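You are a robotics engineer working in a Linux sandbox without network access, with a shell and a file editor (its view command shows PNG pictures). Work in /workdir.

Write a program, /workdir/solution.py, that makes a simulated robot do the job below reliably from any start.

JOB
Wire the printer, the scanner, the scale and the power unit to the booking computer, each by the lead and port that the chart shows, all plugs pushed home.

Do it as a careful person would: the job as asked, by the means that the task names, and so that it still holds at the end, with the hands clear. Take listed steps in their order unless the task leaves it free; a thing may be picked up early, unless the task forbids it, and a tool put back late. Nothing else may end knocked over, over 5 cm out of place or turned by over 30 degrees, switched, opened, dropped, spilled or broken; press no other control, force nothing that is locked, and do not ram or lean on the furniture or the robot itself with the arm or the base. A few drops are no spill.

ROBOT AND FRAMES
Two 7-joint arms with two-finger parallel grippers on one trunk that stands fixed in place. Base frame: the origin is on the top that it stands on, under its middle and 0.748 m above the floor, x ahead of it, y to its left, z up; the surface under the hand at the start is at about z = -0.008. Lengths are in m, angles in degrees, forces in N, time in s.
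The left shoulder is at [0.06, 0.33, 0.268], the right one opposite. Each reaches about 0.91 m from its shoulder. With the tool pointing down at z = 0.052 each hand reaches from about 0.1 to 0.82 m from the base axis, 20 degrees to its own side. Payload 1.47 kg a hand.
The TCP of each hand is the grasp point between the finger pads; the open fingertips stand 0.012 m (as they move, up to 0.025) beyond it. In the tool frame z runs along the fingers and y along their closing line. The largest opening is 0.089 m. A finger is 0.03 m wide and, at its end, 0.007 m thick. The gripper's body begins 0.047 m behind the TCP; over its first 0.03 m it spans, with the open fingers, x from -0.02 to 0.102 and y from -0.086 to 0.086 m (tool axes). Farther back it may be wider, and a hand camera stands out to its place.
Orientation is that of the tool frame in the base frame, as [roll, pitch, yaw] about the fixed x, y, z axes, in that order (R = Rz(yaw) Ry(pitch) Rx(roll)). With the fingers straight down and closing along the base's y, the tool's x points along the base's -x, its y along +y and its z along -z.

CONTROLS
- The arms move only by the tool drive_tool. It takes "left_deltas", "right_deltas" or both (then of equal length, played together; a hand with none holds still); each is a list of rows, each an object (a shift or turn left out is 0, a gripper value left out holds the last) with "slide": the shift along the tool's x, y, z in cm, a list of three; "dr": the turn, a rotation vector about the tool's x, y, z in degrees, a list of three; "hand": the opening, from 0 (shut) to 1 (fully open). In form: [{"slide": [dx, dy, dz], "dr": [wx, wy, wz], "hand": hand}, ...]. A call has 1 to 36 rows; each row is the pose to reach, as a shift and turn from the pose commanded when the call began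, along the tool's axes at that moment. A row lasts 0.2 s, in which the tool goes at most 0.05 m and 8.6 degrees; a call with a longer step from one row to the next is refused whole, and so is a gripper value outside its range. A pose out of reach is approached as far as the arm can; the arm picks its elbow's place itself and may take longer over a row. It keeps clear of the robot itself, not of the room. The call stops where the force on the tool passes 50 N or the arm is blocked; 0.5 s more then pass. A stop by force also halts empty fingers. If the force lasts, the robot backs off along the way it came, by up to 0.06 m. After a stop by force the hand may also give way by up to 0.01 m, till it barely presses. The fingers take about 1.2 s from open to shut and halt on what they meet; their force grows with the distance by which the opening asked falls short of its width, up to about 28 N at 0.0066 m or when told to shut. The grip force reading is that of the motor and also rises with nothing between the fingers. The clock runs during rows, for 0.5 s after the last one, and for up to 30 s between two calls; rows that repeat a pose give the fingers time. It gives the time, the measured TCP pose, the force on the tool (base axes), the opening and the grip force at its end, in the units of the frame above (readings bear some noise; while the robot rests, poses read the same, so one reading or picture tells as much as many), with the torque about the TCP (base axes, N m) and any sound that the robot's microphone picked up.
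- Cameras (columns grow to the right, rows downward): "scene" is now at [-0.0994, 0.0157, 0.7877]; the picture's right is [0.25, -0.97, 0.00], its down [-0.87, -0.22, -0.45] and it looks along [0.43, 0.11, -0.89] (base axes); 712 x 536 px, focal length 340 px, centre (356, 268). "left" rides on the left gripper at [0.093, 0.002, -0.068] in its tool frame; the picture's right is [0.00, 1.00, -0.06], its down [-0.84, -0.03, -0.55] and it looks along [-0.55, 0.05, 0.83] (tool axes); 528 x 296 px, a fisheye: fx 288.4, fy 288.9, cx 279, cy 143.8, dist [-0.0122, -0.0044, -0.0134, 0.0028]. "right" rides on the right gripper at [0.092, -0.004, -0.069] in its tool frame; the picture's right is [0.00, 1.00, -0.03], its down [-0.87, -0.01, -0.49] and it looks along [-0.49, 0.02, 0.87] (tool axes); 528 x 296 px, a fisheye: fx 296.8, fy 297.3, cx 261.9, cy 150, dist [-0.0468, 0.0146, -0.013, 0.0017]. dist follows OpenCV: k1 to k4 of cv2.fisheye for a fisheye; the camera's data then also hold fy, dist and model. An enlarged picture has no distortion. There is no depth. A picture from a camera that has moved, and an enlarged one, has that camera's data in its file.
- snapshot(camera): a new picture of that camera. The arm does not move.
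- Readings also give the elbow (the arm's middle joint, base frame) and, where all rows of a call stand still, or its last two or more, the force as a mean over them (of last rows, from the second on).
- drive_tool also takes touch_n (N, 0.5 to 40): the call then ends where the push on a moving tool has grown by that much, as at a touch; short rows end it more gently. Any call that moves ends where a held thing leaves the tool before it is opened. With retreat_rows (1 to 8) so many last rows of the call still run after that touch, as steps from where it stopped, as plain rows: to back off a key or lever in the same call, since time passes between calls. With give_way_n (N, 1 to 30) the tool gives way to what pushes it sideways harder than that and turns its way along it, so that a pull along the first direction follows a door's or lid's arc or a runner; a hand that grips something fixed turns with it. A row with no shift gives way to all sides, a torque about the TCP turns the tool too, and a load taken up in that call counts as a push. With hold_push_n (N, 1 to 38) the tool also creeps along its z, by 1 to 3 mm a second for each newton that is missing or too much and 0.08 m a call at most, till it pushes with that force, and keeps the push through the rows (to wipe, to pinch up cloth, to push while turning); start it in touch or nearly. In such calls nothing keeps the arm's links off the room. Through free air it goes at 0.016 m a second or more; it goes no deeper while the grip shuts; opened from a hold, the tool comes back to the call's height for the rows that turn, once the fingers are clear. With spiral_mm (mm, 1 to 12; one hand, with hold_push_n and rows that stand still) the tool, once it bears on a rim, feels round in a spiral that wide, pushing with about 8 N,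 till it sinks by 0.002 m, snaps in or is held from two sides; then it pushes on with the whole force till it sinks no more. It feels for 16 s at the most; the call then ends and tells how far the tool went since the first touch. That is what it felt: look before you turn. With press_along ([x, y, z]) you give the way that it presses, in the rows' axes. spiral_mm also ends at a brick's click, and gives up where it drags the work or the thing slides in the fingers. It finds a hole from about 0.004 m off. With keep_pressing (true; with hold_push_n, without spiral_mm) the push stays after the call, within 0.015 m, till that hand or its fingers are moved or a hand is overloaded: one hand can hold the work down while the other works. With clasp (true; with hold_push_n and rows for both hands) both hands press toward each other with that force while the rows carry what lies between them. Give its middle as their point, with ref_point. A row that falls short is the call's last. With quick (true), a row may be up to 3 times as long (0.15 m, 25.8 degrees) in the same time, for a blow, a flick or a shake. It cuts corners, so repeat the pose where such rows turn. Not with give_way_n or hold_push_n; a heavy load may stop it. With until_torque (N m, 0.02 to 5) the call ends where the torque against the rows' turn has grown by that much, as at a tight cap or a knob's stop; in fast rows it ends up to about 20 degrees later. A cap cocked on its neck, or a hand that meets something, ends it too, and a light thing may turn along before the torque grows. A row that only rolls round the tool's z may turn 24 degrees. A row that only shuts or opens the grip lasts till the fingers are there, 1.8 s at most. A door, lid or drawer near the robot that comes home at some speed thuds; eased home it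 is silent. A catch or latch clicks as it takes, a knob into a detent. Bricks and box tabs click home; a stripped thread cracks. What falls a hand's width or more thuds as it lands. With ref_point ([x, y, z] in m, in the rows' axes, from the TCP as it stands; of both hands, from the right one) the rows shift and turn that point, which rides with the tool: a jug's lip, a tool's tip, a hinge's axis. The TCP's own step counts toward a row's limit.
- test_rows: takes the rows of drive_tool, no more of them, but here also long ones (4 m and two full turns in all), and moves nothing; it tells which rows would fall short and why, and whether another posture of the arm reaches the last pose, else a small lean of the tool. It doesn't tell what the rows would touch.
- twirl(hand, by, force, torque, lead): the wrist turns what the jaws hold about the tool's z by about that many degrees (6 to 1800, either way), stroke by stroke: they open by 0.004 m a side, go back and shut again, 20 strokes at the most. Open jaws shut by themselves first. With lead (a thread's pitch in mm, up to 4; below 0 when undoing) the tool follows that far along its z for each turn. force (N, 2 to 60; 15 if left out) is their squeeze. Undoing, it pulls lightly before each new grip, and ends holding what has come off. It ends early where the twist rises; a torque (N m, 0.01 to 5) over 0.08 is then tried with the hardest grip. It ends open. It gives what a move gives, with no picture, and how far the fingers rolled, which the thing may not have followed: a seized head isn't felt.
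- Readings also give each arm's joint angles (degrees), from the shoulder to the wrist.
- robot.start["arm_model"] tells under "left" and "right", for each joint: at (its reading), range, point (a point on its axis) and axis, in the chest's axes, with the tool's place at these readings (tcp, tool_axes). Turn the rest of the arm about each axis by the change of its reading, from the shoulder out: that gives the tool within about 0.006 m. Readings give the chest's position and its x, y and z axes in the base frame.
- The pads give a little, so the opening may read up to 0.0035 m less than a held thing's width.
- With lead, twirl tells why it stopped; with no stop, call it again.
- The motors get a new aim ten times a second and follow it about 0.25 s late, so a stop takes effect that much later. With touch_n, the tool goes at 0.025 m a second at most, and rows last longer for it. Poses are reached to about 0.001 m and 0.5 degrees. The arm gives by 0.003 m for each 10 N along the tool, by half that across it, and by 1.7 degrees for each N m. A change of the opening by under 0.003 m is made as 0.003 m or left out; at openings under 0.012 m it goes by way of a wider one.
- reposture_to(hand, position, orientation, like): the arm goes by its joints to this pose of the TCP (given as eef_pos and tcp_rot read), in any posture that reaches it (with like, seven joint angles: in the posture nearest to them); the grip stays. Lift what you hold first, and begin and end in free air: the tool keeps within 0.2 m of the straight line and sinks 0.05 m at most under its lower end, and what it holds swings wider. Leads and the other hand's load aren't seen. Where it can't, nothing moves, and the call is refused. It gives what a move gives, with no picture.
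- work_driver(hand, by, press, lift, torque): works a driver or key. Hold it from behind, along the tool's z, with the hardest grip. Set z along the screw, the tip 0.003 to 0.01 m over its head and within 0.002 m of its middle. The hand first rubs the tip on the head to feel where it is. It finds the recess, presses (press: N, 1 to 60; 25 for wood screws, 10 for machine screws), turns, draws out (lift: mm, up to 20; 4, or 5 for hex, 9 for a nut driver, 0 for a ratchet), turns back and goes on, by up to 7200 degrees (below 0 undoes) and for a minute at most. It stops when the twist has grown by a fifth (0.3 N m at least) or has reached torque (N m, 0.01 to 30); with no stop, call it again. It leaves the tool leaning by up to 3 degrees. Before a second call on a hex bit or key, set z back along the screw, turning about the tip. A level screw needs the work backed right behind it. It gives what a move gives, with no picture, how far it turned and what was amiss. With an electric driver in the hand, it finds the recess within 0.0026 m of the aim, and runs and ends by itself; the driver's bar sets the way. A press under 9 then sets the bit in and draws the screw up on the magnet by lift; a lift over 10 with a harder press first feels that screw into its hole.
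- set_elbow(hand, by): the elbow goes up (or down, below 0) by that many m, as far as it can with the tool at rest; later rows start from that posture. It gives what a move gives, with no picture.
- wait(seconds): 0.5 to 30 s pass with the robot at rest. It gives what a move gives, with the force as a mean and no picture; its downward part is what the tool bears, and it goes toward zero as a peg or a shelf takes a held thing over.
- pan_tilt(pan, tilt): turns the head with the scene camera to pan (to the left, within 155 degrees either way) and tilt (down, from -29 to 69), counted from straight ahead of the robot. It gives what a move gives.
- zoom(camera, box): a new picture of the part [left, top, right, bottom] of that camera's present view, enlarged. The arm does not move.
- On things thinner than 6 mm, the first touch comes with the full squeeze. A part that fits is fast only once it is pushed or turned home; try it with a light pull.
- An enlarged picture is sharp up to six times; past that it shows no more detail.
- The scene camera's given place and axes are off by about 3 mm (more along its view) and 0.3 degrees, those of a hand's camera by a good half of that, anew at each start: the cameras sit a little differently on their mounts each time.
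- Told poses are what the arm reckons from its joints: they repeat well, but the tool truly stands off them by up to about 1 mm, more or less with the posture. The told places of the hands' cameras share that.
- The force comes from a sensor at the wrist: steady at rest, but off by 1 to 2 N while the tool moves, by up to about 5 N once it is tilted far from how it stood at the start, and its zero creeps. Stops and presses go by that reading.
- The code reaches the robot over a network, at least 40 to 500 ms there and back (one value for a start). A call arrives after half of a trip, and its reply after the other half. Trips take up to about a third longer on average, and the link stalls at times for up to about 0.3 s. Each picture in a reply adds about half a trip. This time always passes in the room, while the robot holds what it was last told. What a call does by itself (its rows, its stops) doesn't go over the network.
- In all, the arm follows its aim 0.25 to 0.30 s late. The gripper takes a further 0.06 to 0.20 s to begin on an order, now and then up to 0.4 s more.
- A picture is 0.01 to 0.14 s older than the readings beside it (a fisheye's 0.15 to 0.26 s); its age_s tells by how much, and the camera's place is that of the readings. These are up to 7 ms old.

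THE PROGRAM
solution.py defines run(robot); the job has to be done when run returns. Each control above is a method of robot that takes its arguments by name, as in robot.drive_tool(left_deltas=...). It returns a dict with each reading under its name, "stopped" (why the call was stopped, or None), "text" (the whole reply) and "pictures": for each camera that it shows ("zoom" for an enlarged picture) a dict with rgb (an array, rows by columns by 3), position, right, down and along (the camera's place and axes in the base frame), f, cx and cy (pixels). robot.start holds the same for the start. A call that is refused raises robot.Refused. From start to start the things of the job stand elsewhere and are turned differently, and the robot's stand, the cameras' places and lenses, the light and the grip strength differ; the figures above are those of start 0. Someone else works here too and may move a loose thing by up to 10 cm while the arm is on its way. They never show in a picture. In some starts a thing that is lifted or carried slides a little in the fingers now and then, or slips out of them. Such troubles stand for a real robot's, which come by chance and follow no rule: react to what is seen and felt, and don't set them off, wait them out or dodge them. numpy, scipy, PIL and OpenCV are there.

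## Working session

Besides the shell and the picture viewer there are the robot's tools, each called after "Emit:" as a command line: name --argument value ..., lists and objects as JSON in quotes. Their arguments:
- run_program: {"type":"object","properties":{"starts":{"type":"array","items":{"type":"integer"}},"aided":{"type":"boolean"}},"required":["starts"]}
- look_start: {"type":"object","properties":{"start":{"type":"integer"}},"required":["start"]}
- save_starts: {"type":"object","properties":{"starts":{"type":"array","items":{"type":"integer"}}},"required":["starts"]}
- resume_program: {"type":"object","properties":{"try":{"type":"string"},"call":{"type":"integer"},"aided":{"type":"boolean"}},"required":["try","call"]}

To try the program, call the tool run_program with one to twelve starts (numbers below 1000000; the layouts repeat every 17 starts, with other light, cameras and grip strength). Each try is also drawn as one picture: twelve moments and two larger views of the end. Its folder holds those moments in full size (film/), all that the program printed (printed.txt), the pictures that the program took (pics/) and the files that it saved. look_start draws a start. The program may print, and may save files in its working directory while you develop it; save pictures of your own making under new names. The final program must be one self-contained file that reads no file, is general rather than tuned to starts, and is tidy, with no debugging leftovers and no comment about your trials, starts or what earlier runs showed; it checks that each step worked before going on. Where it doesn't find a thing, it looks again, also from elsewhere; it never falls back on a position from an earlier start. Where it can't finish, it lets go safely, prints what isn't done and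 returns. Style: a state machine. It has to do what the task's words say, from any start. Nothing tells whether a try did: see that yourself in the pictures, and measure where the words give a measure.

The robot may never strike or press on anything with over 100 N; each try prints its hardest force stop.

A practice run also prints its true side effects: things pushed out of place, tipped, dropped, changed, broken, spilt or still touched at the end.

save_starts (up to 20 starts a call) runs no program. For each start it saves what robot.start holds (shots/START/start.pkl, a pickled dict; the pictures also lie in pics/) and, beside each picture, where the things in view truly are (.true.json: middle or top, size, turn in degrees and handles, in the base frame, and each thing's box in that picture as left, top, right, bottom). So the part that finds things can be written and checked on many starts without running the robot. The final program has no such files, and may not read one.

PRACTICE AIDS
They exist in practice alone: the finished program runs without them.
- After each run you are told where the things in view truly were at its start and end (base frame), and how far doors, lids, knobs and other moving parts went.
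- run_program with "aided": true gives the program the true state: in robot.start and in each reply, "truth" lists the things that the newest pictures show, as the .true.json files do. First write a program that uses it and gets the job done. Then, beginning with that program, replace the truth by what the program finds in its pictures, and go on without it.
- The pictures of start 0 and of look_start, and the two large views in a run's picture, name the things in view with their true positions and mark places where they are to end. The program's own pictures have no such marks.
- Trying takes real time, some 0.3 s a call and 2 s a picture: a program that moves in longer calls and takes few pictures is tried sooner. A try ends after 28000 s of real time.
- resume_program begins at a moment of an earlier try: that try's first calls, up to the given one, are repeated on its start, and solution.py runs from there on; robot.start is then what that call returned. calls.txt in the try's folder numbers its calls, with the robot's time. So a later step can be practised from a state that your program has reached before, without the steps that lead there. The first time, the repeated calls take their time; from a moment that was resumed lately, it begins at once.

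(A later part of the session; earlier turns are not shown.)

```bash
cd /workdir && sed -n 1,330p src/f_job.py
```

```text
# ---------------------------------------------------------------- the job

TRIES = 10
# Where a device is gripped: the TCP's x and z in the device's frame, the hand's turns against it, and the width there.
HOLDS = {"PRINTER": (0.016, 0.118, (-90, 90), 0.063), "SCANNER": (0.031, 0.155, (180, 0), 0.072),
         "POWER UNIT": (0.0, 0.062, (180, 0), 0.080), "SCALE": (0.016, 0.085, (90, -90), 0.070)}
# For each new try at seeing the desk: the swing of the parked arms and the head's extra pan.
VIEWPOINTS = ((0, 0), (-15, -5), (20, 5), (-10, 10), (35, -10))
# Shifts to the side and upward with which a plug is offered to its port.
PROBES = 0.0014 * np.array([(0, 0), (0, 1), (0, -1), (1, 0), (-1, 0), (0, 2), (0, -2), (0, 3)])


class Job:
    """A state machine: each state is a method that returns the next state, and a failed step leads to recover."""

    def __init__(self, robot):
        self.robot = robot
        self.arms = [Arm(robot, side) for side in ("left", "right")]
        self.cameras = Cameras(robot)
        self.desk = Desk(self.cameras.middle, [arm.linkage.shoulder for arm in self.arms])
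        self.arm = self.arms[0]       # the one at work
        self.task = None              # the device or port in hand
        self.plug = None              # where that port's plug lies
        self.close_view = None        # the hand's last look at it
        self.jammed = False           # whether it has to make way for another
        self.misses = 0               # looks that did not find it where it was expected
        self.hold = STRAIGHT          # how the hand has the plug
        self.mouth = None             # the TCP's place with the plug's tip at the port
        self.way_back = []            # poses from a safe place for the held thing to where the hand is
        self.viewpoint = 0
        self.setbacks = 0

    def run(self):
        state = self.survey
        while state:
            STATE(self, state)
            try:
                state = state()
            except (StepFailed, self.robot.Refused) as failure:
                print(f"{state.__name__}: {failure}")
                self.setbacks += 1
                state = self.recover if self.setbacks < 7 * TRIES else self.finish
            state = state if not ABORT(self, state) else self.finish

    # ------------------------------------------------------------ states: getting to know the desk

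    def survey(self):
        """Finds the devices and reads the chart."""
        desk = self.desk
        self.look_from_above(with_chart=True)
        spots = level_grid(np.arange(0.4, 0.7, 0.01), desk.computer.place.origin[1] + np.arange(-0.4, 0.4, 0.01))
        chart = desk.view.best(CHART, spots, np.arange(-18, 19, 6), 0.0)
        if not chart:
            raise StepFailed("the chart is not in sight")
        for name, colour, label in read_chart(desk.view, chart):
            side = int(np.sign(SLOTS[name]))
            outer = Port(desk.devices[name], LEADS[colour], side)
            outer.partner = Port(desk.computer, LEADS[colour], -side, label, partner=outer)
            desk.ports += [outer, outer.partner]
        return self.feel_desk

    def feel_desk(self):
        """Each hand touches a bare spot, which gives the desk's height, and checks its camera there."""
        spots = level_grid(np.arange(0.2, 0.33, 0.01), np.arange(-0.12, 0.13, 0.01))
        spot = self.desk.barest([Place(spot, 180.0) for spot in spots]).origin
        heights = []
        for arm in self.arms:
            self.begin([[(spot + 0.02 * UP, tool(0))]], arms=[arm])
            arm.move(spot + 0.055 * UP, gap=0.0, rest=2)
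            self.cameras.calibrate(arm)
            heights.append(arm.touch(-0.06 * UP)[2] - FINGERTIP)
        TRACE("desk", np.round(heights, 4))
        if np.ptp(heights) > 0.0035:
            raise StepFailed("the hands disagree about the desk's height")
        self.desk.height, self.desk.row = np.mean(heights), self.desk.computer.place
        return self.choose

    def choose(self):
        """Looks at how things stand and takes up the next task."""
        desk = self.desk
        self.look_from_above()
        if state := self.next_device():
            return state
        ports = [port for port in desk.ports if port.device.done and not port.done and port.failures < TRIES]
        if not ports:
            return self.finish
        loose = {colour: desk.loose_plugs(desk.view, LEADS[colour]) for colour in {port.lead.colour for port in ports}}
        found = {port: desk.plug_for(port, loose[port.lead.colour]) for port in ports}
        plugs = {port: place for port, (_, place) in found.items()}
        self.task, self.misses = min(ports, key=lambda port: desk.difficulty(port, plugs)), 0
        score, self.plug = found[self.task]
        TRACE("options", " ".join(f"{p.lead.colour[0]}{p.device.name[0]}{desk.difficulty(p, plugs):.1f}/{found[p][0]:.2f}" for p in ports))
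        self.jammed = desk.in_a_jam(self.task, plugs) and self.task.failures < 2
        return self.approach_plug if score > SURE else self.search_plug

    # ------------------------------------------------------------ states: standing the devices against the rail

    def lift_device(self):
        """Lifts a device just clear of the desk and sets it down square in front of the rail."""
        device, desk = self.task, self.desk
        x, z, turns, width = HOLDS[device.name]

        def route(degrees):
            return [(place.at(x, 0, z), tool(place.heading + degrees)) for place in desk.way_to_slot(device)]

        turns = [degrees for degrees in turns if desk.clearance(route(degrees)[-1], FULL_OPENING, device) > 0.0] or turns
        degrees = turns[self.begin([route(degrees) for degrees in turns], TRAVEL_HEIGHT)]
        arm = self.arm
        self.look_at_device()
        (grasp, axes), *carry, end = route(degrees)
        arm.move((*grasp[:2], TRAVEL_HEIGHT), axes)
        arm.settle(grasp + 0.04 * UP, axes)
        arm.move(grasp, touch_n=8)
        arm.grip(0.0)
        if abs(arm.gap - width + 0.001) > 0.005:
            raise StepFailed(f"the {device.name} is not in the fingers")
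        self.carry([(grasp, axes)] + carry, step=0.01, turn_step=4.0)
        self.way_back = [end]
        self.put_down(FULL_OPENING)
        device.place = desk.way_to_slot(device)[-1]
        return self.seat_device

    def seat_device(self):
        """Pushes a device back till it bears on the rail. That also tells just where its front is."""
        device, desk, place = self.task, self.desk, self.task.place
        middle = PORT_PITCH / 2 * any(port.filled and not port.offset for port in desk.ports_of(device))
        offsets = [middle] + [-1.5 * PORT_PITCH, 1.5 * PORT_PITCH] * (device is desk.computer)
        self.begin([[(place.at(-0.04, 0, 0.25), tool(place.heading))]
                    + [(place.at(FRONT - 0.04, y, 0.05), tool(place.heading, 10)) for y in offsets]], TRAVEL_HEIGHT)
        self.look_at_device()
        if desk.far_from_slot(device):
            raise StepFailed(f"the {device.name} is not in front of its place")
        points = []
        for y in offsets:
            points.append(self.press_front(device.place.moved(FRONT, y, 0.027)))
            if device is desk.computer and device.place.local(points[0])[0] > FRONT + 0.025:
                device.failures += 1
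                return self.choose
        place = Place(device.place.origin, bearing(points[2] - points[1]) - 90 if device is desk.computer else desk.row.heading)
        device.place = place.moved(place.local(points[-1])[0] - FRONT)
        if device is desk.computer:
            desk.row = device.place
        TRACE("seated", device.name, (desk.row.local(device.place.origin) * 1000).round(1), round(place.heading, 2))
        if abs(desk.row.local(device.place.origin)[0]) > 0.005:
            raise StepFailed(f"the {device.name} does not stand against the rail")
        return self.find_ports

    def find_ports(self):
        """Finds the ports on a seated device and reads the computer's labels."""
        device, place, ports = self.task, self.task.place, self.desk.ports_of(self.task)
        self.arm.move(place.at(FRONT - 0.055, 0, 0.165), tool(place.heading), gap=FULL_OPENING, rest=3)
        view = self.cameras.close_up(self.arm, place.at(FRONT, 0, PORT_HEIGHT), 296)
        if device is self.desk.computer and not any(port.pushed for port in ports):
            offsets = PORT_PITCH * np.arange(2, -3, -1)
            patches = [view.flatten(place.at(FRONT, y, 0.053), -place.axes[:, 1], UP, 0.06, 0.02, 0.0004) for y in offsets]
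            labels = read_words(patches, PORT_NAMES, range(15, 25))
            for port in ports:
                port.offset = offsets[labels.index(port.label)]
        if port := min((port for port in ports if not port.filled), key=lambda port: abs(port.offset), default=None):
            device.place = place.moved(y=find_port(view, port.place, port.lead, (0.015, 0.006))[1])
        device.done = True
        return self.next_device() or self.choose

    # ------------------------------------------------------------ states: getting at a plug

    def search_plug(self):
        """Looks with a hand's camera for a plug that is not plainly in sight: where it may be, and where its cord leads."""
        port, desk, hint = self.task, self.desk, self.plug
        other_end = desk.plug_for(port.partner, desk.loose_plugs(desk.view, port.lead))[1]
        start = (port.partner.place if port.partner.filled or not other_end else other_end).at(-0.05)
        clues = ([hint] if hint else []) + desk.cord_from(start, port.lead)[-1:]
        looks = [place.origin[1] for place in clues] + list(start[1] + port.side * np.array([0.36, 0.12, -0.12]))
        while looks:
            y, looks = looks[0], [other for other in looks if abs(other - looks[0]) > 0.1]
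            with suppress(StepFailed):
                self.begin([[(np.array([0.3, y - 0.06 * side, TRAVEL_HEIGHT]), tool(90 * side))] for side in (1, -1)], TRAVEL_HEIGHT)
                view = self.cameras.close_up(self.arm)
                found = desk.loose_plugs(view, port.lead)
                SAVE("search", view, port.lead.colour); TRACE("search", round(y, 2), [(round(s, 2), p.origin[:2].round(2).tolist()) for s, p in found])
                self.plug = desk.plug_for(port, [(score, place) for score, place in found
                                                 if score > SURE or hint and hint.distance(place.origin) < 0.02])[1]
                if self.plug:
                    return self.approach_plug
        self.plug = None
        return self.reel_in

    def approach_plug(self):
        """Goes over the plug, looks at it closely and decides whether it can go straight to its port."""
        port, desk = self.task, self.desk
        if port.awkward or desk.trapped(port, self.plug) and port.failures < TRIES / 2:
            return self.reel_in
        if self.jammed or not desk.has_room(self.plug, port.lead):
            return self.shift_plug
        try:
            self.begin([[STRAIGHT.at(place) for place in port.way(self.plug)]])
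        except StepFailed:
            return self.shift_plug
        return self.look_at_plug() or (self.fetch_plug if desk.has_room(self.plug, port.lead) else self.shift_plug)

    def shift_plug(self):
        """Takes a plug in whatever way the hand gets at it and lays it in the open near its port."""
        port, desk = self.task, self.desk
        goals = [desk.resting_place(port, share * port.turn_from(self.plug)) for share in (0.4, 0.7, 1.0)]
        options = list(itertools.product(goals, desk.holds_for(self.plug, port.lead)))
        try:
            goal, hold = options[self.begin([[hold.at(place) for place in port.way(self.plug, goal)] for goal, hold in options])]
        except StepFailed:
            return self.reel_in
        if state := self.look_at_plug():
            return state
        hold = next((other for other in desk.holds_for(self.plug, port.lead) if other.degrees == hold.degrees), None)
        TRACE("hold", round(desk.depth(self.plug) * 1000), hold and (hold.degrees, round(hold.tilt)), "jam" * self.jammed, (port.place.local(goal.origin)[:2] * 1000).round(), round(goal.heading))
        if not hold:
            return self.reel_in
        self.way_back = [self.pick_and_carry(hold, goal)]
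        self.put_down(port.lead.opening)
        port.failures += 0.5
        return self.choose

    def reel_in(self):
        """Pulls on the cord till a plug that is out of sight, out of reach or under another lead lies in the open."""
        port, desk, lead = self.task, self.desk, self.task.lead
        port.failures, port.awkward = port.failures + 0.5, False
        cord = desk.cord_from(self.plug.at(-0.04), lead) if self.plug else desk.cord_from(port.partner.place.at(-0.08), lead)[::-1]
        free = [place for place in cord if desk.in_the_open(place) and not desk.trapped(port, place)
                and not (self.plug and self.plug.distance(place.origin) < 0.045)]
        if len(free) < 3:
            raise StepFailed(f"neither the {lead.colour} plug nor its cord can be got at")
        pull = 0.04 + (self.plug or cord[0]).distance(free[0].origin)
        options = [(piece, min(free[index:], key=lambda place: abs(place.distance(piece.origin) - pull)).origin - piece.origin, degrees)
                   for index, piece in enumerate(free[:2]) for degrees in (0, 180)]

        def route(piece, shift, degrees):
            position, axes = Hold(degrees, tips=0.0005).at(piece)
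            return [(position + step, axes) for step in (0.0, 0.012 * UP, shift + 0.012 * UP, shift + 0.005 * UP)]

        piece, shift, degrees = options[self.begin([route(*option) for option in options])]
        arm, across = self.arm, piece.world(level_grid([0.0], np.arange(-0.025, 0.025, 0.0005)))
        view = self.cameras.close_up(arm, piece.origin)
        SAVE("cord", view, lead.colour, piece.origin, piece.heading); TRACE("reel", piece.origin.round(3), shift.round(3))
        piece = next(view.candidates(lead.cord, across, piece.heading + np.arange(-18, 19, 3), 1, 0.3), None)
        if not piece:
            raise StepFailed(f"the {lead.colour} cord is no longer there")
        *poses, end = route(piece, shift, degrees)
        self.come_down(*poses[0], CORD + 0.012)
        arm.grip(0.0)
        TRACE("cord gap", arm.gap)
        if not 0.001 < arm.gap < 1.5 * CORD:
            raise StepFailed("the cord is not in the fingers")
        self.carry(poses, step=0.008)
        self.way_back = [end]
        self.put_down(CORD + 0.012)
        return self.choose

    def fetch_plug(self):
        """Brings the plug in front of its port, a little lower."""
        end, port = self.pick_and_carry(STRAIGHT), self.task
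        self.way_back = [self.hold.at(port.place.moved(-0.095, 0, -z)) for z in (PORT_HEIGHT, port.lead.height / 2)]
        self.check_grip(0.001)
        self.arm.move(*end, touch_n=6)
        self.arm.settle(*end)
        return self.aim_plug

    # ------------------------------------------------------------ states: plugging in

    def aim_plug(self):
        """Touches the front with the plug's tip, which tells how far it stands out, and finds the port above it."""
        place, lead, arm = self.task.place, self.task.lead, self.arm
        touching = arm.touch(0.026 * place.axes[:, 0])
        stands_out = -place.local(touching)[0] - lead.tip - FINGER_HALF_WIDTH
        arm.settle(touching - 0.0015 * place.axes[:, 0], tool(place.heading))
        view = self.cameras.close_up(arm, place.at(-0.01, 0, -0.012), 130)
        SAVE("aim", view, arm.pose, place.origin, place.heading, lead.colour, touching, self.hold.tips + FINGERTIP, arm.reply.get("truth"))
        TRACE("out", round(stands_out * 1000, 1))
        if not 0.0005 < stands_out < 0.013:
            raise StepFailed("the plug's tip does not meet the front where it should")
        shift = find_port(view, place, lead, (0.007, 0.005)) if view.shows(place.at(z=0.002)) else np.zeros(3)
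        self.mouth = place.moved(place.local(touching)[0], shift[1], FINGERTIP + self.hold.tips - lead.height / 2)
        return self.push_plug

    def push_plug(self):
        """Pushes the plug in. Where its tip meets the rim, it tries again a little to one side."""
        for y, z in PROBES:
            if self.press_in(self.mouth.moved(0, y, z)):
                TRACE("in at", y, z)
                return self.release_plug
        raise StepFailed("the plug does not go into its port")

    def release_plug(self):
        """Eases the push and lets go. The next overview shows whether the plug has stayed in."""
        arm, forward = self.arm, self.mouth.axes[:, 0]
        self.task.pushed, self.task.awkward, self.way_back = True, False, []
        arm.move(*arm.pose, rest=2)
        arm.grip(self.task.lead.opening)
        arm.move(arm.aim[0] + 0.03 * UP - 0.004 * forward, step=0.01)
        return self.choose

    # ------------------------------------------------------------ states: setbacks and the end

    def recover(self):
        """Puts down what is held, and goes on with a new look at the desk."""
        if self.task:
            self.task.failures += 1
        else:
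            self.viewpoint += 1
        if self.way_back:
            self.put_down(self.arm.gap + 0.012)
        elif self.arm.gap > 0.001:
            self.arm.grip(self.arm.gap + 0.012)
        if self.setbacks > 6 * TRIES:
            return self.finish
        return self.choose if self.desk.row else self.feel_desk if self.desk.ports else self.survey

    def finish(self):
        """Takes the hands away and tells what is not done."""
        for arm in self.arms:
            try:
                arm.park()
            except (StepFailed, self.robot.Refused) as failure:
                print(f"The {arm.side} arm is not parked: {failure}")
        ports = self.desk.ports
        undone = [f"the {port.lead.colour} lead at the {port.device.name}" for port in ports if not port.done]
        print("All plugs are home." if ports and not undone else f"Not done: {', '.join(undone) or 'all the wiring'}.")

    # ------------------------------------------------------------ looking

    def look_from_above(self, with_chart=False):
        """Parks the arms and takes a picture of the whole desk."""
        self.task = None
        for arm in sorted(self.arms, key=lambda arm: arm is not self.arm):
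```

```bash
cd /workdir && sed -n 330,700p src/f_job.py; cat src/dbg.py
```

```text
        for arm in sorted(self.arms, key=lambda arm: arm is not self.arm):
            self.park(arm)
        if self.viewpoint:
            pan, tilt = self.robot.start["head pan, tilt"]
            self.robot.pan_tilt(pan=pan + VIEWPOINTS[self.viewpoint % len(VIEWPOINTS)][1], tilt=tilt)
        self.desk.update(self.cameras.overview(with_chart))

    def look_at_device(self):
        device, guess, steps = self.task, self.task.place, np.arange(-0.1, 0.101, 0.01)
        view = self.cameras.close_up(self.arm)
        place = view.best(device.shape, guess.world(level_grid(steps, steps)), guess.heading + np.arange(-24, 25, 12), 0.08, guess)
        SAVE("device", view, device.name, device.place.origin, device.place.heading)
        if not place:
            raise StepFailed(f"the {device.name} is no longer there")
        device.place, _ = view.edge_fit(device.shape, place, 0.001, 0.001)
        TRACE("look", (guess.local(device.place.origin)[:2] * 1000).round(1), round(device.place.heading - guess.heading, 1))

    def look_at_plug(self):
        """Finds the plug anew from just above. Gives the state to go on with if it does not lie as expected."""
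        port, expected = self.task, self.plug
        view = self.close_view = self.cameras.close_up(self.arm, expected.origin)
        found = [(score, place) for score, place in self.desk.loose_plugs(view, port.lead)
                 if score > SURE or expected.distance(place.origin) < 0.02]
        SAVE("plug", view, port.lead.colour, self.plug.origin, self.plug.heading)
        self.plug = min((place for _, place in found), key=lambda place: expected.distance(place.origin), default=None)
        if self.plug:
            self.plug, _ = view.edge_fit(port.lead.plug, self.plug, 0.0021, 0.0007)
            TRACE("plug", round(found[0][0], 2), (expected.local(self.plug.origin)[:2] * 1000).round(), round(wrap(self.plug.heading - expected.heading)), TRUTH(self))
            if expected.distance(self.plug.origin) < 0.03 and abs(wrap(self.plug.heading - expected.heading)) < 20:
                return None
        self.misses += 1
        return self.reel_in if self.misses > 2 else self.approach_plug if self.plug else self.search_plug

    # ------------------------------------------------------------ handling

    def next_device(self):
        """Takes up a device that does not stand against the rail yet, if there is one, and gives the state for it."""
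        for device in self.desk.devices.values():
            if not device.done and device.failures < TRIES:
                self.task = device
                return self.lift_device if self.desk.far_from_slot(device) else self.seat_device
        return None

    def park(self, arm):
        """Where the work lies far to an arm's own side, that arm swings out to keep the chart in sight."""
        aside = np.clip(100 * self.cameras.middle * np.sign(arm.linkage.shoulder[1]) - 10, 0, 30)
        arm.park(VIEWPOINTS[self.viewpoint % len(VIEWPOINTS)][0] - aside)

    def begin(self, routes, height=LOOKING_HEIGHT, arms=None):
        """Brings the arm that follows one of the routes most easily over its start. Tells which route it is."""
        routes = [[(np.array([*route[0][0][:2], height]), route[0][1])] + route for route in routes]
        options = [(strain, index, arm, angles) for index, route in enumerate(routes) for arm in arms or self.arms
                   for strain, angles in arm.linkage.starts([arm.over(*route[0])] + route)]
        for strain, index, arm, angles in sorted(options, key=lambda option: option[0])[:6]:
            idle = next(other for other in self.arms if other is not arm)
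            if min(np.hypot(*(position - idle.linkage.shoulder)[:2]) for position, _ in routes[index]) < 0.28:
                idle.park(-60)
            else:
                self.park(idle)
            self.arm = arm
            TRACE("begin", arm.side, index, round(strain, 2), angles.round())
            if arm.take_posture(angles) and arm.can_follow(routes[index]):
                arm.move(*routes[index][0], gap=FULL_OPENING * (1 if height > LOOKING_HEIGHT else 0.5), rest=3)
                return index
        raise StepFailed("neither arm gets there")

    def press_front(self, front):
        """Pushes on a device's front with the fingertips till it gives no more. Gives the point where they are then."""
        arm, forward = self.arm, front.axes[:, 0]
        axes, corner = tool(front.heading, 10), np.array([-FINGER_HALF_WIDTH, 0.0, FINGERTIP])
        start = front.at(-0.018) - axes @ corner
        arm.move((*start[:2], min(arm.aim[0][2], 0.2)), axes, gap=0.0)
        arm.move(start + 0.03 * UP)
        arm.move(start, touch_n=8, rest=2)
        free = arm.force
        if arm.drive(start + 0.06 * forward, touch_n=5):
            raise StepFailed("the device's front is not there")
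        log = []
        for _ in range(60):
            point, force = arm.position + arm.pose[1] @ corner, (arm.force - free) @ front.axes
            in_line = self.desk.computer.done and self.desk.row.local(point)[0] > FRONT - 0.001
            log.append(f"{front.local(point)[0] * 1000:.1f}:{-force[0]:.0f}/{force[1]:.0f}/{force[2]:.0f}")
            if -force[0] > (23 if in_line else 32) and (in_line or np.hypot(*force[1:]) < 4):
                TRACE("press", " ".join(log))
                arm.move(arm.position - 0.018 * forward, axes)
                arm.move(arm.aim[0] + 0.06 * UP)
                return point
            arm.drive(arm.aim[0] + front.axes @ (0.003 * (-force[0] < 32), 0.0003 * force[1], 0.0003 * force[2]), step=0.0015)
        raise StepFailed("the device does not come to bear on the rail")

    def come_down(self, position, axes, gap):
        """Lowers the open fingers to a pose on the desk, or till they meet something."""
        arm = self.arm
        arm.move((*position[:2], arm.aim[0][2]), axes, gap=gap)
        arm.move(position + 0.06 * UP)
        arm.move(position + 0.02 * UP, touch_n=8)
        arm.settle(position + 0.02 * UP, axes)
        arm.drive(arm.aim[0] - 0.02 * UP, step=0.003, touch_n=4)

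    def pick_and_carry(self, hold, goal=None):
        """Takes the plug along its way, but for the last pose, which it gives.

        The fingers come down where no lead is and sweep along to the plug. Failing that, they stay above the leads.
        """
        arm, port, lead, forward = self.arm, self.task, self.task.lead, self.plug.axes[:, 0]
        port.awkward = True
        ahead = self.desk.landing(self.close_view, self.plug, lead, hold)
        if ahead is None:
            hold = replace(hold, tips=max(hold.tips, CORD + 0.0005))
        self.come_down(*hold.at(self.plug.moved(ahead or 0.0)), lead.opening)
        if ahead:
            position = arm.aim[0] - ahead * forward
            arm.move(position - 0.006 * np.sign(ahead) * forward, touch_n=10)
            arm.move(position, rest=2)
        self.hold = replace(hold, tips=hold.tips + (arm.position - hold.at(self.plug)[0])[2])
        TRACE("ahead", ahead and round(ahead * 1000), "tips", round(self.hold.tips * 1000, 1))
        if self.hold.tips > max(lead.height - 0.0045, hold.tips + 0.002):
            raise StepFailed("the fingers do not get down beside the plug")
        arm.grip(0.0)
        SAVE("held", self.cameras.close_up(arm, self.plug.at(0.0, 0, 0.006), 200), arm.pose, lead.colour, self.hold.tips + FINGERTIP)
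        port.awkward = arm.gap > 0.001
        self.check_grip(0.0035)
        port.awkward = False
        from_under = self.plug.moved(ahead - 0.012) if ahead and ahead < 0 else self.plug
        *poses, end = [self.hold.at(place) for place in port.way(from_under, goal)]
        self.carry(poses, step=0.012, turn_step=6.0)
        self.check_grip(0.0035)
        return end

    def check_grip(self, slack):
        TRACE("gap", self.arm.gap) if abs(self.arm.gap - self.task.lead.width) > 0.0005 else None
        if not -0.002 < self.arm.gap - self.task.lead.width < slack:
            raise StepFailed("the plug is not squarely in the fingers")

    def carry(self, poses, **pace):
        self.way_back = poses[:1]
        for pose in poses:
            self.arm.move(*pose, **pace)
            log = self.arm.force if len(self.way_back) < 3 else log; TRACE("DRAG", len(self.way_back), (self.arm.force - log).round(1)) if np.linalg.norm(self.arm.force - log) > 1.5 and isinstance(self.task, Port) else None
            self.way_back.append(pose)

    def press_in(self, mouth):
        """Pushes the plug in, giving way to the sides, and the harder the deeper it gets. Tells whether it went home."""
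        arm, axes = self.arm, tool(mouth.heading)
        arm.settle(mouth.at(-0.002), axes, step=0.005)
        free, snapped = arm.force, False
        log = []
        for _ in range(45):
            force, advance = (arm.force - free) @ mouth.axes, mouth.local(arm.position)[0]
            snapped = snapped or "snap" in arm.reply["text"] or "click" in arm.reply["text"]
            log.append(f"{advance * 1000:.1f}:{-force[0]:.0f}{'*' * snapped}"); PUSHLOG(self, mouth, force)
            if -force[0] > (18 if snapped else np.interp(advance, (0.0005, 0.0045), (9, 40))):
                TRACE("blocked" if advance < 0.0045 else "push", " ".join(log), (mouth.local(arm.position)[1:] * 1000).round(1))
                if snapped or advance > self.task.lead.tip - 0.0015:
                    return True
                break
            straighten = rotation_matrix(0.7 * rotation_vector(axes @ arm.pose[1].T))
            arm.move(arm.aim[0] + mouth.axes @ (0.0015, 0.0003 * force[1], 0.0002 * force[2]), straighten @ arm.aim[1], rest=2)
        arm.move(mouth.at(-0.002, *mouth.local(arm.position)[1:]), axes, step=0.003)
        return False

    def put_down(self, opening):
        """Takes what is held along the way back, lets go of it on the desk and lifts the hand off."""
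        arm, ((position, axes), *between), self.way_back = self.arm, self.way_back, []
        for pose in reversed(between):
            if arm.gap < 0.001:
                return
            arm.drive(*pose, step=0.01, turn_step=5.0)
        arm.drive(position - 0.001 * UP, axes, step=0.003, touch_n=10)
        arm.grip(opening)
        arm.move(arm.aim[0] + 0.04 * UP, step=0.01)


def run(robot):
    Job(robot).run()
import pickle, time
VERBOSE = False
LOGF = open('log.txt', 'w'); COUNT = [0]; JOB = [None]; LAST = {}
np.set_printoptions(suppress=True, legacy='1.25')
def TRACE(*a): LOGF.write('   ' + ' '.join(map(str, a)) + '\n'); LOGF.flush()
_print = print
def print(*a):
    TRACE('!!!', *a); j = JOB[0]; t = j.task
    _print(COUNT[0], (t.name if isinstance(t, Device) else t.lead.colour + '>' + t.device.name) if t else '', *[str(x)[:130] for x in a])
class Spy:
    def __init__(s, r): s.r = r; s.start = r.start; s.Refused = r.Refused
    def __getattr__(s, n):
        def f(**k):
            COUNT[0] += 1; out = getattr(s.r, n)(**k); LAST.update(out)
            if 'heard' in out['text'] and 'snap' not in out['text']: TRACE('HEARD', [l for l in out['text'].split('\n') if 'heard' in l])
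            return out
        return f
def STATE(job, state):
    JOB[0] = job; t = job.task
    LOGF.write(f"{COUNT[0]} t{LAST.get('time_s', 0):.0f} {state.__name__} {(t.name if isinstance(t, Device) else t.lead.colour + '>' + t.device.name) if t and state.__name__ != 'choose' else ''}\n")
PUSHF = open('push.txt', 'w')
def PUSHLOG(job, mouth, force):
    a = job.arm; PUSHF.write(f"{COUNT[0]} {(mouth.local(a.position)*1e3).round(1)} F{force.round(1)} M{(a.read('moment')@mouth.axes).round(2)} r{(rotation_vector(a.pose[1]@tool(mouth.heading).T)@mouth.axes).round(1)}\n"); PUSHF.flush()
def ABORT(job, state): return state and state.__name__ == 'choose' and (job.setbacks > 10 or COUNT[0] > 1400)
def SAVE(name, view, *extra):
    pickle.dump((view.picture, view.desk_colour, view.balance, extra, LAST.get('truth')), open(f'{COUNT[0]:04d}_{name}.pkl', 'wb'))
def TRUTH(job):
    c = [t for t in LAST.get('truth') or [] if t['name'] == job.task.lead.colour.lower() + ' plug']
    if not c: return ''
    t = min(c, key=lambda t: np.linalg.norm(job.plug.origin - t['centre']))
    e = job.plug.local(t['centre']) * 1000 - ((job.task.lead.tip * 1000 - 10) / 2, 0, job.task.lead.height * 500 + 1); a = wrap(t['yaw'] + 90 - job.plug.heading)
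    return f"T{e.round(1)} {a:.1f} {t.get('tilt')}" if np.abs(e).max() > 2.5 or abs(a) > 3 else ''
def DEBUG(arm, goal):
    r = arm.reply
    ex = [l for l in r['text'].split('\n') if not l.startswith(('left_','right_','chest','head','time','left joints','right joints','stops so far')) and l != r['stopped'] and 'snap' not in l]
    if VERBOSE or ex or (r['stopped'] and 'as much as was asked' not in r['stopped']):
        TRACE(' ', COUNT[0], arm.side[0], np.round(goal[0]*1000,1).tolist(), 'e', np.round((arm.position-goal[0])*1000,1).tolist(), 'F', arm.force.tolist(), arm.gap, (r['stopped'] or '')[:100], ex or '')
```

```bash
cd /workdir && cat src/b_vision.py
```

```text
# ---------------------------------------------------------------- what the things look like

# Each tone is a range of some of these logarithms: light (brightness against the desk's), red and blue (against
# green), tint (their distance from the desk's), above and below (a narrow thing's brightness against what lies
# round it), stripes (fine contrast).
SLACK = {"light": 0.13, "red": 0.06, "blue": 0.06, "tint": 0.05, "above": 0.06, "below": 0.10, "stripes": 0.015}
TONES = {
    "desk": {"light": (-0.70, 0.18), "tint": (0.0, 0.07)},
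    "pale": {"light": (0.10, 2.0), "red": (-0.08, 0.10), "blue": (-0.20, 0.02)},
    "paper": {"light": (-0.30, 2.0), "red": (-0.06, 0.10), "blue": (-0.22, -0.02)},
    "shaded": {"light": (-0.60, 0.40), "red": (-0.10, 0.08), "blue": (-0.18, 0.02)},
    "grey": {"light": (-0.65, -0.08), "red": (-0.12, 0.02), "blue": (-0.06, 0.07)},
    "display": {"light": (-0.35, 0.20), "red": (-0.20, -0.06), "blue": (-0.30, -0.12)},
    "slate": {"light": (-3.0, -0.15), "red": (-0.30, 0.05), "blue": (-0.10, 0.20)},
    "dark": {"light": (-3.0, -0.55), "red": (-0.25, 0.10), "blue": (-0.14, 0.13)},
    "blue": {"light": (-1.9, -0.30), "red": (-0.60, -0.12), "blue": (0.20, 0.70)},
    "red": {"light": (-2.3, -0.30), "red": (0.35, 4.0), "blue": (-0.50, 0.80)},
    "grille": {"light": (-1.5, -0.05), "stripes": (0.045, 1.0)},
    "WHITE": {"light": (-0.10, 2.0), "red": (-0.08, 0.10), "blue": (-0.18, 0.04), "above": (0.22, 9.0)},
    "BLACK": {"light": (-3.0, -0.35), "red": (-0.25, 0.15), "blue": (-0.18, 0.18), "below": (0.45, 9.0)},
    "ORANGE": {"light": (-1.0, 1.0), "red": (0.36, 2.0), "blue": (-4.0, -0.30)},
    "YELLOW": {"light": (-1.0, 1.0), "red": (-0.05, 0.26), "blue": (-4.0, -0.45)},
}
OFF_WHITE = np.array([0.985, 1.0, 0.965])


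@dataclass
class Block:
    """A box with rounded edges, in its thing's frame. Its tones are those of its top and its sides."""
    x: tuple
    y: tuple
    z: tuple
    radius: float
    top: str
    side: str = None
    lean: float = 0.0
    outlined: bool = True

    def __post_init__(self):
        bounds = np.array([self.x, self.y, self.z], float)
        self.axes = turn("y", self.lean)
        self.middle, self.half = self.axes @ bounds.mean(axis=1), np.diff(bounds)[:, 0] / 2

    def own(self, points):
        return (points - self.middle) @ self.axes

    def distance(self, points):
        return np.linalg.norm(np.maximum(np.abs(self.own(points)) - self.half, 0), axis=1)

    def corners(self, margin):
        return self.middle + np.array(list(itertools.product((1, -1), repeat=3))) * (self.half + margin) @ self.axes.T

    def hides(self, points, eye):
        points, eye = self.own(points), self.own(eye)
        rays, half = eye - points + 1e-12, self.half - 0.35 * self.radius
        first, second = (-half - points) / rays, (half - points) / rays
        enter, leave = np.minimum(first, second).max(axis=1), np.maximum(first, second).min(axis=1)
        return (enter < leave) & (leave > 1e-4)

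    def faces(self, eye, spacing):
        """A tone and a grid of points for each face that looks toward the eye."""
        sight = self.own(eye) / np.linalg.norm(self.own(eye))
        spreads = [np.linspace(-1, 1, max(int(half / spacing), 4)) * max(half - 0.7 * spacing, 0.7 * half) for half in self.half]
        for axis, tone in enumerate((self.side, self.side, self.top)):
            if tone and abs(sight[axis]) > 0.25 and np.delete(self.half, axis).min() > 0.002:
                grid = itertools.product(*spreads[:axis], [np.sign(sight[axis]) * self.half[axis]], *spreads[axis + 1:])
                yield tone, self.middle + np.array(list(grid)) @ self.axes.T

    def edges(self, eye, spacing):
        """Points along each edge in sight, the directions across it, and the tone inside if it is an outline."""
        eye, core = self.own(eye), np.maximum(self.half - self.radius, 0)
        for (i, j), signs in itertools.product(((0, 1), (0, 2), (1, 2)), itertools.product((1, -1), repeat=2)):
            along = 3 - i - j
            seen = [axis for axis, sign in zip((i, j), signs) if sign * eye[axis] > self.half[axis]]
            count = int(2 * core[along] / spacing)
            if not (self.outlined and seen and count):
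                continue
            outward = np.zeros(3)
            outward[[i, j]] = signs
            points = outward * core + np.outer((np.arange(count) + 0.5) / count * 2 - 1, np.eye(3)[along] * core)
            across = np.cross(np.eye(3)[along], eye - points)
            across *= np.where(across @ outward < 0, -1, 1)[:, None] / np.linalg.norm(across, axis=1)[:, None]
            points = points + self.radius * (across if len(seen) == 1 else outward / np.sqrt(2))
            tone = None if len(seen) == 2 else self.top if seen == [2] else self.side
            yield self.middle + points @ self.axes.T, across @ self.axes.T, tone


@dataclass
class Shape:
    """Blocks on the desk. x runs from a device's front to its back, and from a plug's cord to its tip."""
    blocks: list
    spacing: float = 0.008
    ground: str = None

    def in_sight(self, block, points, eye):
        hidden = [other.hides(points, eye) for other in self.blocks if other.radius and other is not block]
        return ~np.any(hidden + [np.zeros(len(points), bool)], axis=0)

    def edges(self, eye, blocks=None, spacing=None):
        for block in blocks or self.blocks:
            for points, across, tone in block.edges(eye, spacing or self.spacing):
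                keep = self.in_sight(block, points, eye)
                yield points[keep], across[keep], tone

    def patches(self, eye):
        """Groups of (tone, points): one that should not show the tones, round the outline, then one for each block."""
        toned = [block for block in self.blocks if block.top or block.side]
        groups = [[(tone, (points + self.spacing * across)[::2]) for points, across, tone in self.edges(eye, toned) if tone]]
        groups += [[(tone, points[self.in_sight(block, points, eye)]) for tone, points in block.faces(eye, self.spacing)] for block in toned]
        if self.ground:
            groups += [[(self.ground, (points + 1.5 * self.spacing * across)[np.sign(across[:, 1].round(2)) == side])
                        for points, across, tone in self.edges(eye, toned) if tone] for side in (1, -1)]
        return [[(tone, points) for tone, points in group if len(points)] for group in groups]


def span(width, middle=0.0):
    return middle - width / 2, middle + width / 2


DEPTH = 0.11
FRONT = -DEPTH / 2
PORT_HEIGHT = 0.036


def case(width, height, top, side):
    return Block(span(DEPTH), span(width), (0.004, height), 0.003, top, side)


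def grille(width, height):
    return Block(span(0.06, 0.006), span(width), (height, height + 0.0005), 0.0, "grille")


DEVICES = {
    "COMPUTER": Shape([case(0.24, 0.064, None, "dark"), grille(0.203, 0.064)]),
    "PRINTER": Shape([case(0.13, 0.094, "paper", "shaded"),
                      Block(span(0.063, 0.016), span(0.104), (0.088, 0.111), 0.006, "grey"),
                      Block(span(0.005, -0.032), span(0.088), (0.094, 0.0945), 0.0, None)]),
    "SCANNER": Shape([case(0.085, 0.064, "dark", "dark"),
                      Block(span(0.046, 0.030), span(0.072), (0.110, 0.166), 0.008, "dark", "dark"),
                      Block((0.006, 0.007), span(0.055), (0.116, 0.157), 0.0, None, "red")]),
    "SCALE": Shape([case(0.14, 0.064, "pale", "shaded"),
                    Block(span(0.070, 0.016), span(0.133), (0.066, 0.071), 0.0, "dark"),
                    Block(span(0.020, -0.038), span(0.060), (0.064, 0.0645), 0.0, "display")]),
    "POWER UNIT": Shape([case(0.08, 0.070, "blue", "blue"), grille(0.043, 0.070)]),
}
PORT_NAMES = ("PRINT", "SPARE", "SCAN", "SCALE", "POWER")
PORT_PITCH = 0.046
BODY = 0.028
CORD = 0.0045


@dataclass
class Lead:
    """The sizes of a lead's plugs and of the ports that take them."""
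    colour: str
    width: float
    height: float
    tip: float
    tip_size: tuple
    port: tuple
    round_port: bool = False

    @property
    def opening(self):
        return self.width + 0.009

    @cached_property
    def plug(self):
        level, colour, (tip_width, tip_height) = self.height / 2, self.colour, self.tip_size
        return Shape([Block(span(BODY), span(self.width), (0.0, self.height), 0.002, colour, colour),
                      Block((-0.034, -BODY / 2), span(0.0055), span(0.0055, level), 0.002, colour),
                      Block((BODY / 2, BODY / 2 + self.tip), span(tip_width), span(tip_height, level), 0.0, None)],
                     0.004, "desk")

    @cached_property
    def cord(self):
        return Shape([Block(span(0.03), span(CORD), (0.0, CORD), 0.002, self.colour, self.colour)], 0.005, "desk")


LEADS = {lead.colour: lead for lead in (
    Lead("WHITE", 0.018, 0.011, 0.009, (0.012, 0.0045), (0.0144, 0.0067)),
    Lead("ORANGE", 0.018, 0.011, 0.009, (0.012, 0.0045), (0.0144, 0.0067)),
    Lead("YELLOW", 0.017, 0.014, 0.013, (0.0117, 0.008), (0.014, 0.0104)),
    Lead("BLACK", 0.013, 0.013, 0.010, (0.005, 0.005), (0.0077, 0.0077), True))}

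CHART_LEAN = 30.0
CHART = Shape([Block((0.0, 0.003), span(0.42), (0.05, 0.306), 0.0, None, None, CHART_LEAN),
               Block((-0.0005, 0.0), (-0.06, 0.21), (0.05, 0.306), 0.0, None, "paper", CHART_LEAN, False),
               Block((-0.0005, 0.0), (-0.202, -0.072), (0.045, 0.263), 0.0, None, "slate", CHART_LEAN)], 0.01)
CHART_ROWS = 0.206 - 0.0463 * np.arange(4)


# ---------------------------------------------------------------- pictures

def usual_colour(rgb):
    """The colour that most of these pixels are near to."""
    pixels = rgb.reshape(-1, 3)
    pixels = np.log(pixels[::max(len(pixels) // 3000, 1)] + 8.0)
    tones = np.c_[pixels.mean(axis=1) / 0.2, (pixels[:, 0] - pixels[:, 1]) / 0.035, (pixels[:, 2] - pixels[:, 1]) / 0.035]
    near = np.abs(tones[::15, None] - tones).max(axis=2) < 1
    return np.exp(np.median(pixels[near[near.sum(axis=1).argmax()]], axis=0)) - 8.0


class View:
    """A picture together with its camera."""

    def __init__(self, picture):
        self.picture = picture
        self.rgb = picture["rgb"].astype(np.float32)
        self.eye = np.array(picture["position"], float)
        self.axes = np.array([picture["right"], picture["down"], picture["along"]], float).T
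        self.scale = picture["f"] * abs(self.axes[2, 2]) / self.eye[2]
        self.desk_colour, self.balance = None, np.ones(3)
        self.fingers = []
        self.maps = {}

    def project(self, points):
        camera = self.picture
        x, y, z = np.moveaxis((points - self.eye) @ self.axes, -1, 0)
        if camera.get("model") == "fisheye":
            radius = np.hypot(x, y) + 1e-9
            angle = np.arctan2(radius, z)
            scale = angle * np.polyval([*camera["dist"][::-1], 1.0], angle ** 2) / radius
        else:
            scale = 1 / np.maximum(z, 1e-3)
        return camera["cx"] + camera["f"] * x * scale, camera["cy"] + camera.get("fy", camera["f"]) * y * scale

    def shows(self, points):
        column, row = self.project(points)
        return (column > 2) & (row > 2) & (column < self.rgb.shape[1] - 2) & (row < self.rgb.shape[0] - 2)

    def sample(self, image, points, border=cv2.BORDER_REPLICATE):
        column, row = (np.float32(value - 0.5) for value in self.project(points))
        return cv2.remap(image, column, row, cv2.INTER_LINEAR, borderMode=border)

    def blurred(self, image, point, size):
        """The image, smoothed over a length in metres at the point."""
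        pixels = size * self.picture["f"] / np.linalg.norm(point - self.eye)
        return cv2.GaussianBlur(image, (0, 0), max(pixels, 0.5))

    def flatten(self, middle, right, up, width, height, pitch):
        """A rectangle in space as it looks from straight in front."""
        across, upward = np.meshgrid(np.arange(pitch - width, width, 2 * pitch) / 2, np.arange(height - pitch, -height, -2 * pitch) / 2)
        return self.sample(self.blurred(self.rgb, middle, 0.4 * pitch), middle + across[..., None] * right + upward[..., None] * up)

    def without(self, image, solids):
        """The image with zeros where any of the convex solids, each given by its corners, would show."""
        image = np.array(image, np.float32)
        for corners in solids:
            cv2.fillConvexPoly(image, cv2.convexHull(np.int32(np.c_[self.project(corners)])), 0)
        return image

    def square(self, size):
        """A square of pixels that covers about that size on the desk."""
        return np.ones((int(size * self.scale / 2) * 2 + 1,) * 2, np.uint8)

    @cached_property
    def features(self):
        rgb = cv2.GaussianBlur(self.rgb, (0, 0), 0.6)
        logs, desk = (np.log(np.float32(colour) * np.float32(self.balance) + 4) for colour in (rgb, self.desk_colour))
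        red, blue = logs[..., 0] - logs[..., 1], logs[..., 2] - logs[..., 1]
        light = np.log((rgb.mean(axis=2) + 1) / np.float32(self.desk_colour.mean()))
        contrast = cv2.GaussianBlur(np.abs(light - cv2.GaussianBlur(light, (0, 0), 0.002 * self.scale)), (0, 0), 0.0025 * self.scale)
        return {"light": light, "red": red, "blue": blue, "tint": np.hypot(red - desk[0] + desk[1], blue - desk[2] + desk[1]),
                "above": cv2.morphologyEx(light, cv2.MORPH_TOPHAT, self.square(0.03)),
                "below": cv2.morphologyEx(light, cv2.MORPH_BLACKHAT, self.square(0.03)),
                "stripes": cv2.morphologyEx(contrast, cv2.MORPH_OPEN, self.square(0.02))}

    def likeness(self, tone):
        """For each pixel, from 0 to 1, how well it fits the tone."""
        if tone not in self.maps:
            misfit = sum(((self.features[name] - np.clip(self.features[name], *limits)) / SLACK[name]) ** 2
                         for name, limits in TONES[tone].items())
            self.maps[tone] = self.without(np.exp(-misfit), self.fingers)
        return self.maps[tone]

    def strands(self, colours):
        """For each pixel, from 0 to 1, how much it looks like a lead of one of the colours."""
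        return np.minimum(np.max([self.likeness(colour) for colour in colours], axis=0), 1 - self.likeness("desk"))

    def tone_fit(self, shape, place, shifts):
        """How well the shape's tones are there, and end at its outline, for each shift of the place."""
        shares = []
        for group in shape.patches(place.local(self.eye)):
            found = [self.sample(self.likeness(tone), place.world(points) + shifts[:, None], cv2.BORDER_CONSTANT)
                     for tone, points in group]
            shares.append(np.hstack(found).mean(axis=1) if found else np.full(len(shifts), 0.1))
        return (1 - 0.8 * shares[0]) * np.prod(np.add(shares[1:], 0.003), axis=0) ** 0.5

    def edge_fit(self, shape, place, reach, width):
        """Moves the place by up to about reach till the shape's edges lie on the picture's. Gives it with their strength."""
        image = self.blurred(np.sqrt(self.rgb / self.desk_colour.mean()).astype(np.float32),
                             place.world(shape.blocks[0].middle), 0.7 * width)
        points, across, _ = zip(*shape.edges(place.local(self.eye), spacing=min(shape.spacing, 3 * width)))
        points, across = np.vstack(points), np.vstack(across) * width
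        shown = self.shows(place.world(points))
        if shown.mean() < 0.4:
            return place, 0.0
        pairs = np.stack([points + across, points - across])[:, shown]
        lever = np.radians(np.hypot(*shape.blocks[0].half[:2]))

        def strength(shifts, arc):
            turned = Place(place.origin, place.heading + arc / lever).world(pairs)
            outer, inner = (self.sample(image, side + shifts[:, None]) for side in turned)
            step = np.linalg.norm(outer - inner, axis=2)
            return (step / (step + 0.15)).mean(axis=1, dtype=float)

        steps = np.arange(-round(reach / width), round(reach / width) + 1) * width
        shifts = level_grid(steps, steps)
        table = np.array([strength(shifts, arc) for arc in steps])
        arc, shift = np.unravel_index(table.argmax(), table.shape)
        start = np.array([*shifts[shift, :2], steps[arc]])
        best = minimize(lambda v: -strength(np.array([[v[0], v[1], 0.0]]), v[2])[0], start, method="Nelder-Mead",
                        options={"initial_simplex": start + 0.5 * width * np.eye(4, 3), "xatol": width / 20, "fatol": 1e-3})
        return Place(place.origin + (*best.x[:2], 0.0), place.heading + best.x[2] / lever), -best.fun

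    def candidates(self, shape, spots, headings, count, least_fit=0.15):
        """The best places for the shape by its tones, among the spots and headings."""
        best = np.zeros((len(spots), 2))
        sectors = np.round(np.arctan2(*(spots - self.eye).T[1::-1]) / 0.3)
        for sector, heading in itertools.product(np.unique(sectors), headings):
            inside = np.flatnonzero(sectors == sector)
            middle = spots[inside].mean(axis=0)
            fit = self.tone_fit(shape, Place(middle, heading), spots[inside] - middle)
            better = fit > best[inside, 0]
            best[inside[better]] = np.c_[fit, np.full(len(fit), heading)][better]
        for _ in range(count):
            if not len(spots) or best[:, 0].max() < least_fit:
                return
            index = best[:, 0].argmax()
            yield Place(spots[index], best[index, 1])
            best[np.linalg.norm(spots - spots[index], axis=1) < 3 * shape.spacing, 0] = 0

    def refine(self, shape, place):
        """(score, place) for the best fit of the shape near a place."""
        place, _ = self.edge_fit(shape, place, 1.2 * shape.spacing, 0.4 * shape.spacing)
        place, edges = self.edge_fit(shape, place, 0.25 * shape.spacing, 0.25 * shape.spacing)
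        return edges * self.tone_fit(shape, place, np.zeros((1, 3)))[0], place

    def find(self, shape, spots, headings, count=3, guess=None):
        """(score, place) for the places where the shape seems to be, the best first."""
        steps = np.arange(-8, 9) * shape.spacing / 2
        near, turns = level_grid(steps, steps), np.arange(-9, 10, 3)
        places = [next(self.candidates(shape, place.world(near), place.heading + turns, 1), place)
                  for place in self.candidates(shape, spots, headings, count)]
        found = sorted((self.refine(shape, place) for place in places + [guess] if place), key=lambda item: -item[0])
        return [(score, place) for rank, (score, place) in enumerate(found)
                if all(place.distance(better.origin) > 0.03 for _, better in found[:rank])]

    def best(self, shape, spots, headings, least_score, guess=None):
        found = self.find(shape, spots, headings, guess=guess)
        return found[0][1] if found and found[0][0] > least_score else None


def mosaic(whole, parts, enlargement):
    """One sharp picture from a pinhole camera's whole view and enlarged parts of it."""
    picture = {**whole, **{key: whole[key] * enlargement for key in ("f", "cx", "cy")}}
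    rgb = cv2.resize(whole["rgb"], None, fx=enlargement, fy=enlargement, interpolation=cv2.INTER_CUBIC).astype(np.float32)
    for part in parts:
        scale = picture["f"] / part["f"]
        matrix = np.array([[scale, 0, picture["cx"] - 0.5 - scale * (part["cx"] - 0.5)],
                           [0, scale, picture["cy"] - 0.5 - scale * (part["cy"] - 0.5)]])
        rows, columns = (np.minimum(np.minimum(np.arange(n), np.arange(n)[::-1]) / 25, 1) for n in part["rgb"].shape[:2])
        weight, sharp = (cv2.warpAffine(np.float32(image), matrix, rgb.shape[1::-1], flags=cv2.INTER_CUBIC)
                         for image in (np.outer(rows, columns), part["rgb"]))
        rgb += weight[..., None] * (sharp - rgb)
    return {**picture, "rgb": np.clip(rgb, 0, 255)}


def level_grid(xs, ys, z=0.0):
    return np.stack(np.meshgrid(xs, ys, [z], indexing="ij"), axis=-1).reshape(-1, 3)


def word_fit(patch, word, heights):
    """How much some part of the patch looks like the word, in letters that are so many pixels high."""
    sheet = Image.new("L", (600, 100))
    ImageDraw.Draw(sheet).text((20, 20), word, 255, ImageFont.load_default(60), stroke_width=1)
    left, top, right, bottom = sheet.getbbox()
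    printed = np.float32(sheet.crop((left - 8, top - 6, right + 8, bottom + 6)))
    grey = cv2.GaussianBlur(patch.mean(axis=2), (0, 0), 1.0)
    fits = [0.0]
    for height, stretch in itertools.product(heights, np.arange(0.92, 1.15, 0.03)):
        scale = height / (bottom - top)
        model = cv2.GaussianBlur(cv2.resize(printed, None, fx=scale * stretch, fy=scale, interpolation=cv2.INTER_AREA), (0, 0), 1.0)
        if np.less_equal(model.shape, grey.shape).all():
            fits.append(np.abs(cv2.matchTemplate(np.diff(grey), np.diff(model), cv2.TM_CCOEFF_NORMED)).max())
    return max(fits)


def read_words(patches, words, heights):
    """Which of the words stands in each patch, if each is used once at most."""
    fits = np.array([[word_fit(patch, word, heights) for word in words] for patch in patches])
    rows, columns = linear_sum_assignment(fits, maximize=True)
    TRACE("words", fits[rows, columns].round(2))
    if np.sum(fits[rows, columns] >= np.maximum(fits.max(axis=1), 0.62)) < min(len(patches), len(words) - 1):
        raise StepFailed("the writing could not be read")
    return [words[column] for column in columns]


def read_chart(view, place):
    """(device, colour of the lead, port of the computer) for each row of the chart."""
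    right, up = -place.axes[:, 1], (place.axes @ turn("y", CHART_LEAN))[:, 2]

    def column(words, middle, rise, heights):
        patches = [view.flatten(place.origin + middle * right + (row + rise) * up, right, up, 0.15, 0.055, 0.001) for row in CHART_ROWS]
        return read_words(patches, words, heights)

    return list(zip(column(list(DEVICES)[1:], -0.133, 0.002, range(11, 20)), column(list(LEADS), 0.0, 0.012, range(12, 17)),
                    column(PORT_NAMES, 0.137, -0.002, range(16, 22))))


def port_fit(view, port, lead, reach):
    """How strongly the rim of the lead's port shows, for shifts of its place along the front. Gives both."""
    half = np.array(lead.port) / 2 - 0.0006
    if lead.round_port:
        across = np.array([(np.cos(angle), np.sin(angle)) for angle in np.radians(np.arange(-41, 319, 360 / 40))])
        rim = across * half
    else:
        across = np.repeat([(1, 0), (0, 1), (-1, 0), (0, -1)], 10, axis=0)
        rim = (across + across[:, ::-1] * np.tile(np.linspace(-0.85, 0.85, 10), 4)[:, None]) * half
    shifts = level_grid(*(np.arange(-limit, limit + 1e-6, 0.0002) for limit in reach))[:, [2, 0, 1]]
    light = view.blurred(np.log(view.rgb.mean(axis=2) + 6), port.origin, 0.0002)
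    on_rim, in_hole = (view.sample(light, port.world(np.insert(rim + offset * across, 0, 0, axis=1) + shifts[:, None]))
                       for offset in (0.0003, -0.0006))
    sides = np.tanh((on_rim - in_hole) / 0.3).reshape(len(shifts), 4, -1).mean(axis=2)
    return (sides.mean(axis=1) + sides.min(axis=1)) / 2, shifts


def find_port(view, port, lead, reach):
    """The shift from the supposed place of a port to the real one, in its own axes."""
    fits, shifts = port_fit(view, port, lead, reach)
    TRACE("port", round(fits.max(), 2), (shifts[fits.argmax()] * 1000).round(1))
    if fits.max() < 0.3:
        raise StepFailed("a port is not where it should be")
    return shifts[fits > 0.95 * fits.max()].mean(axis=0)
```

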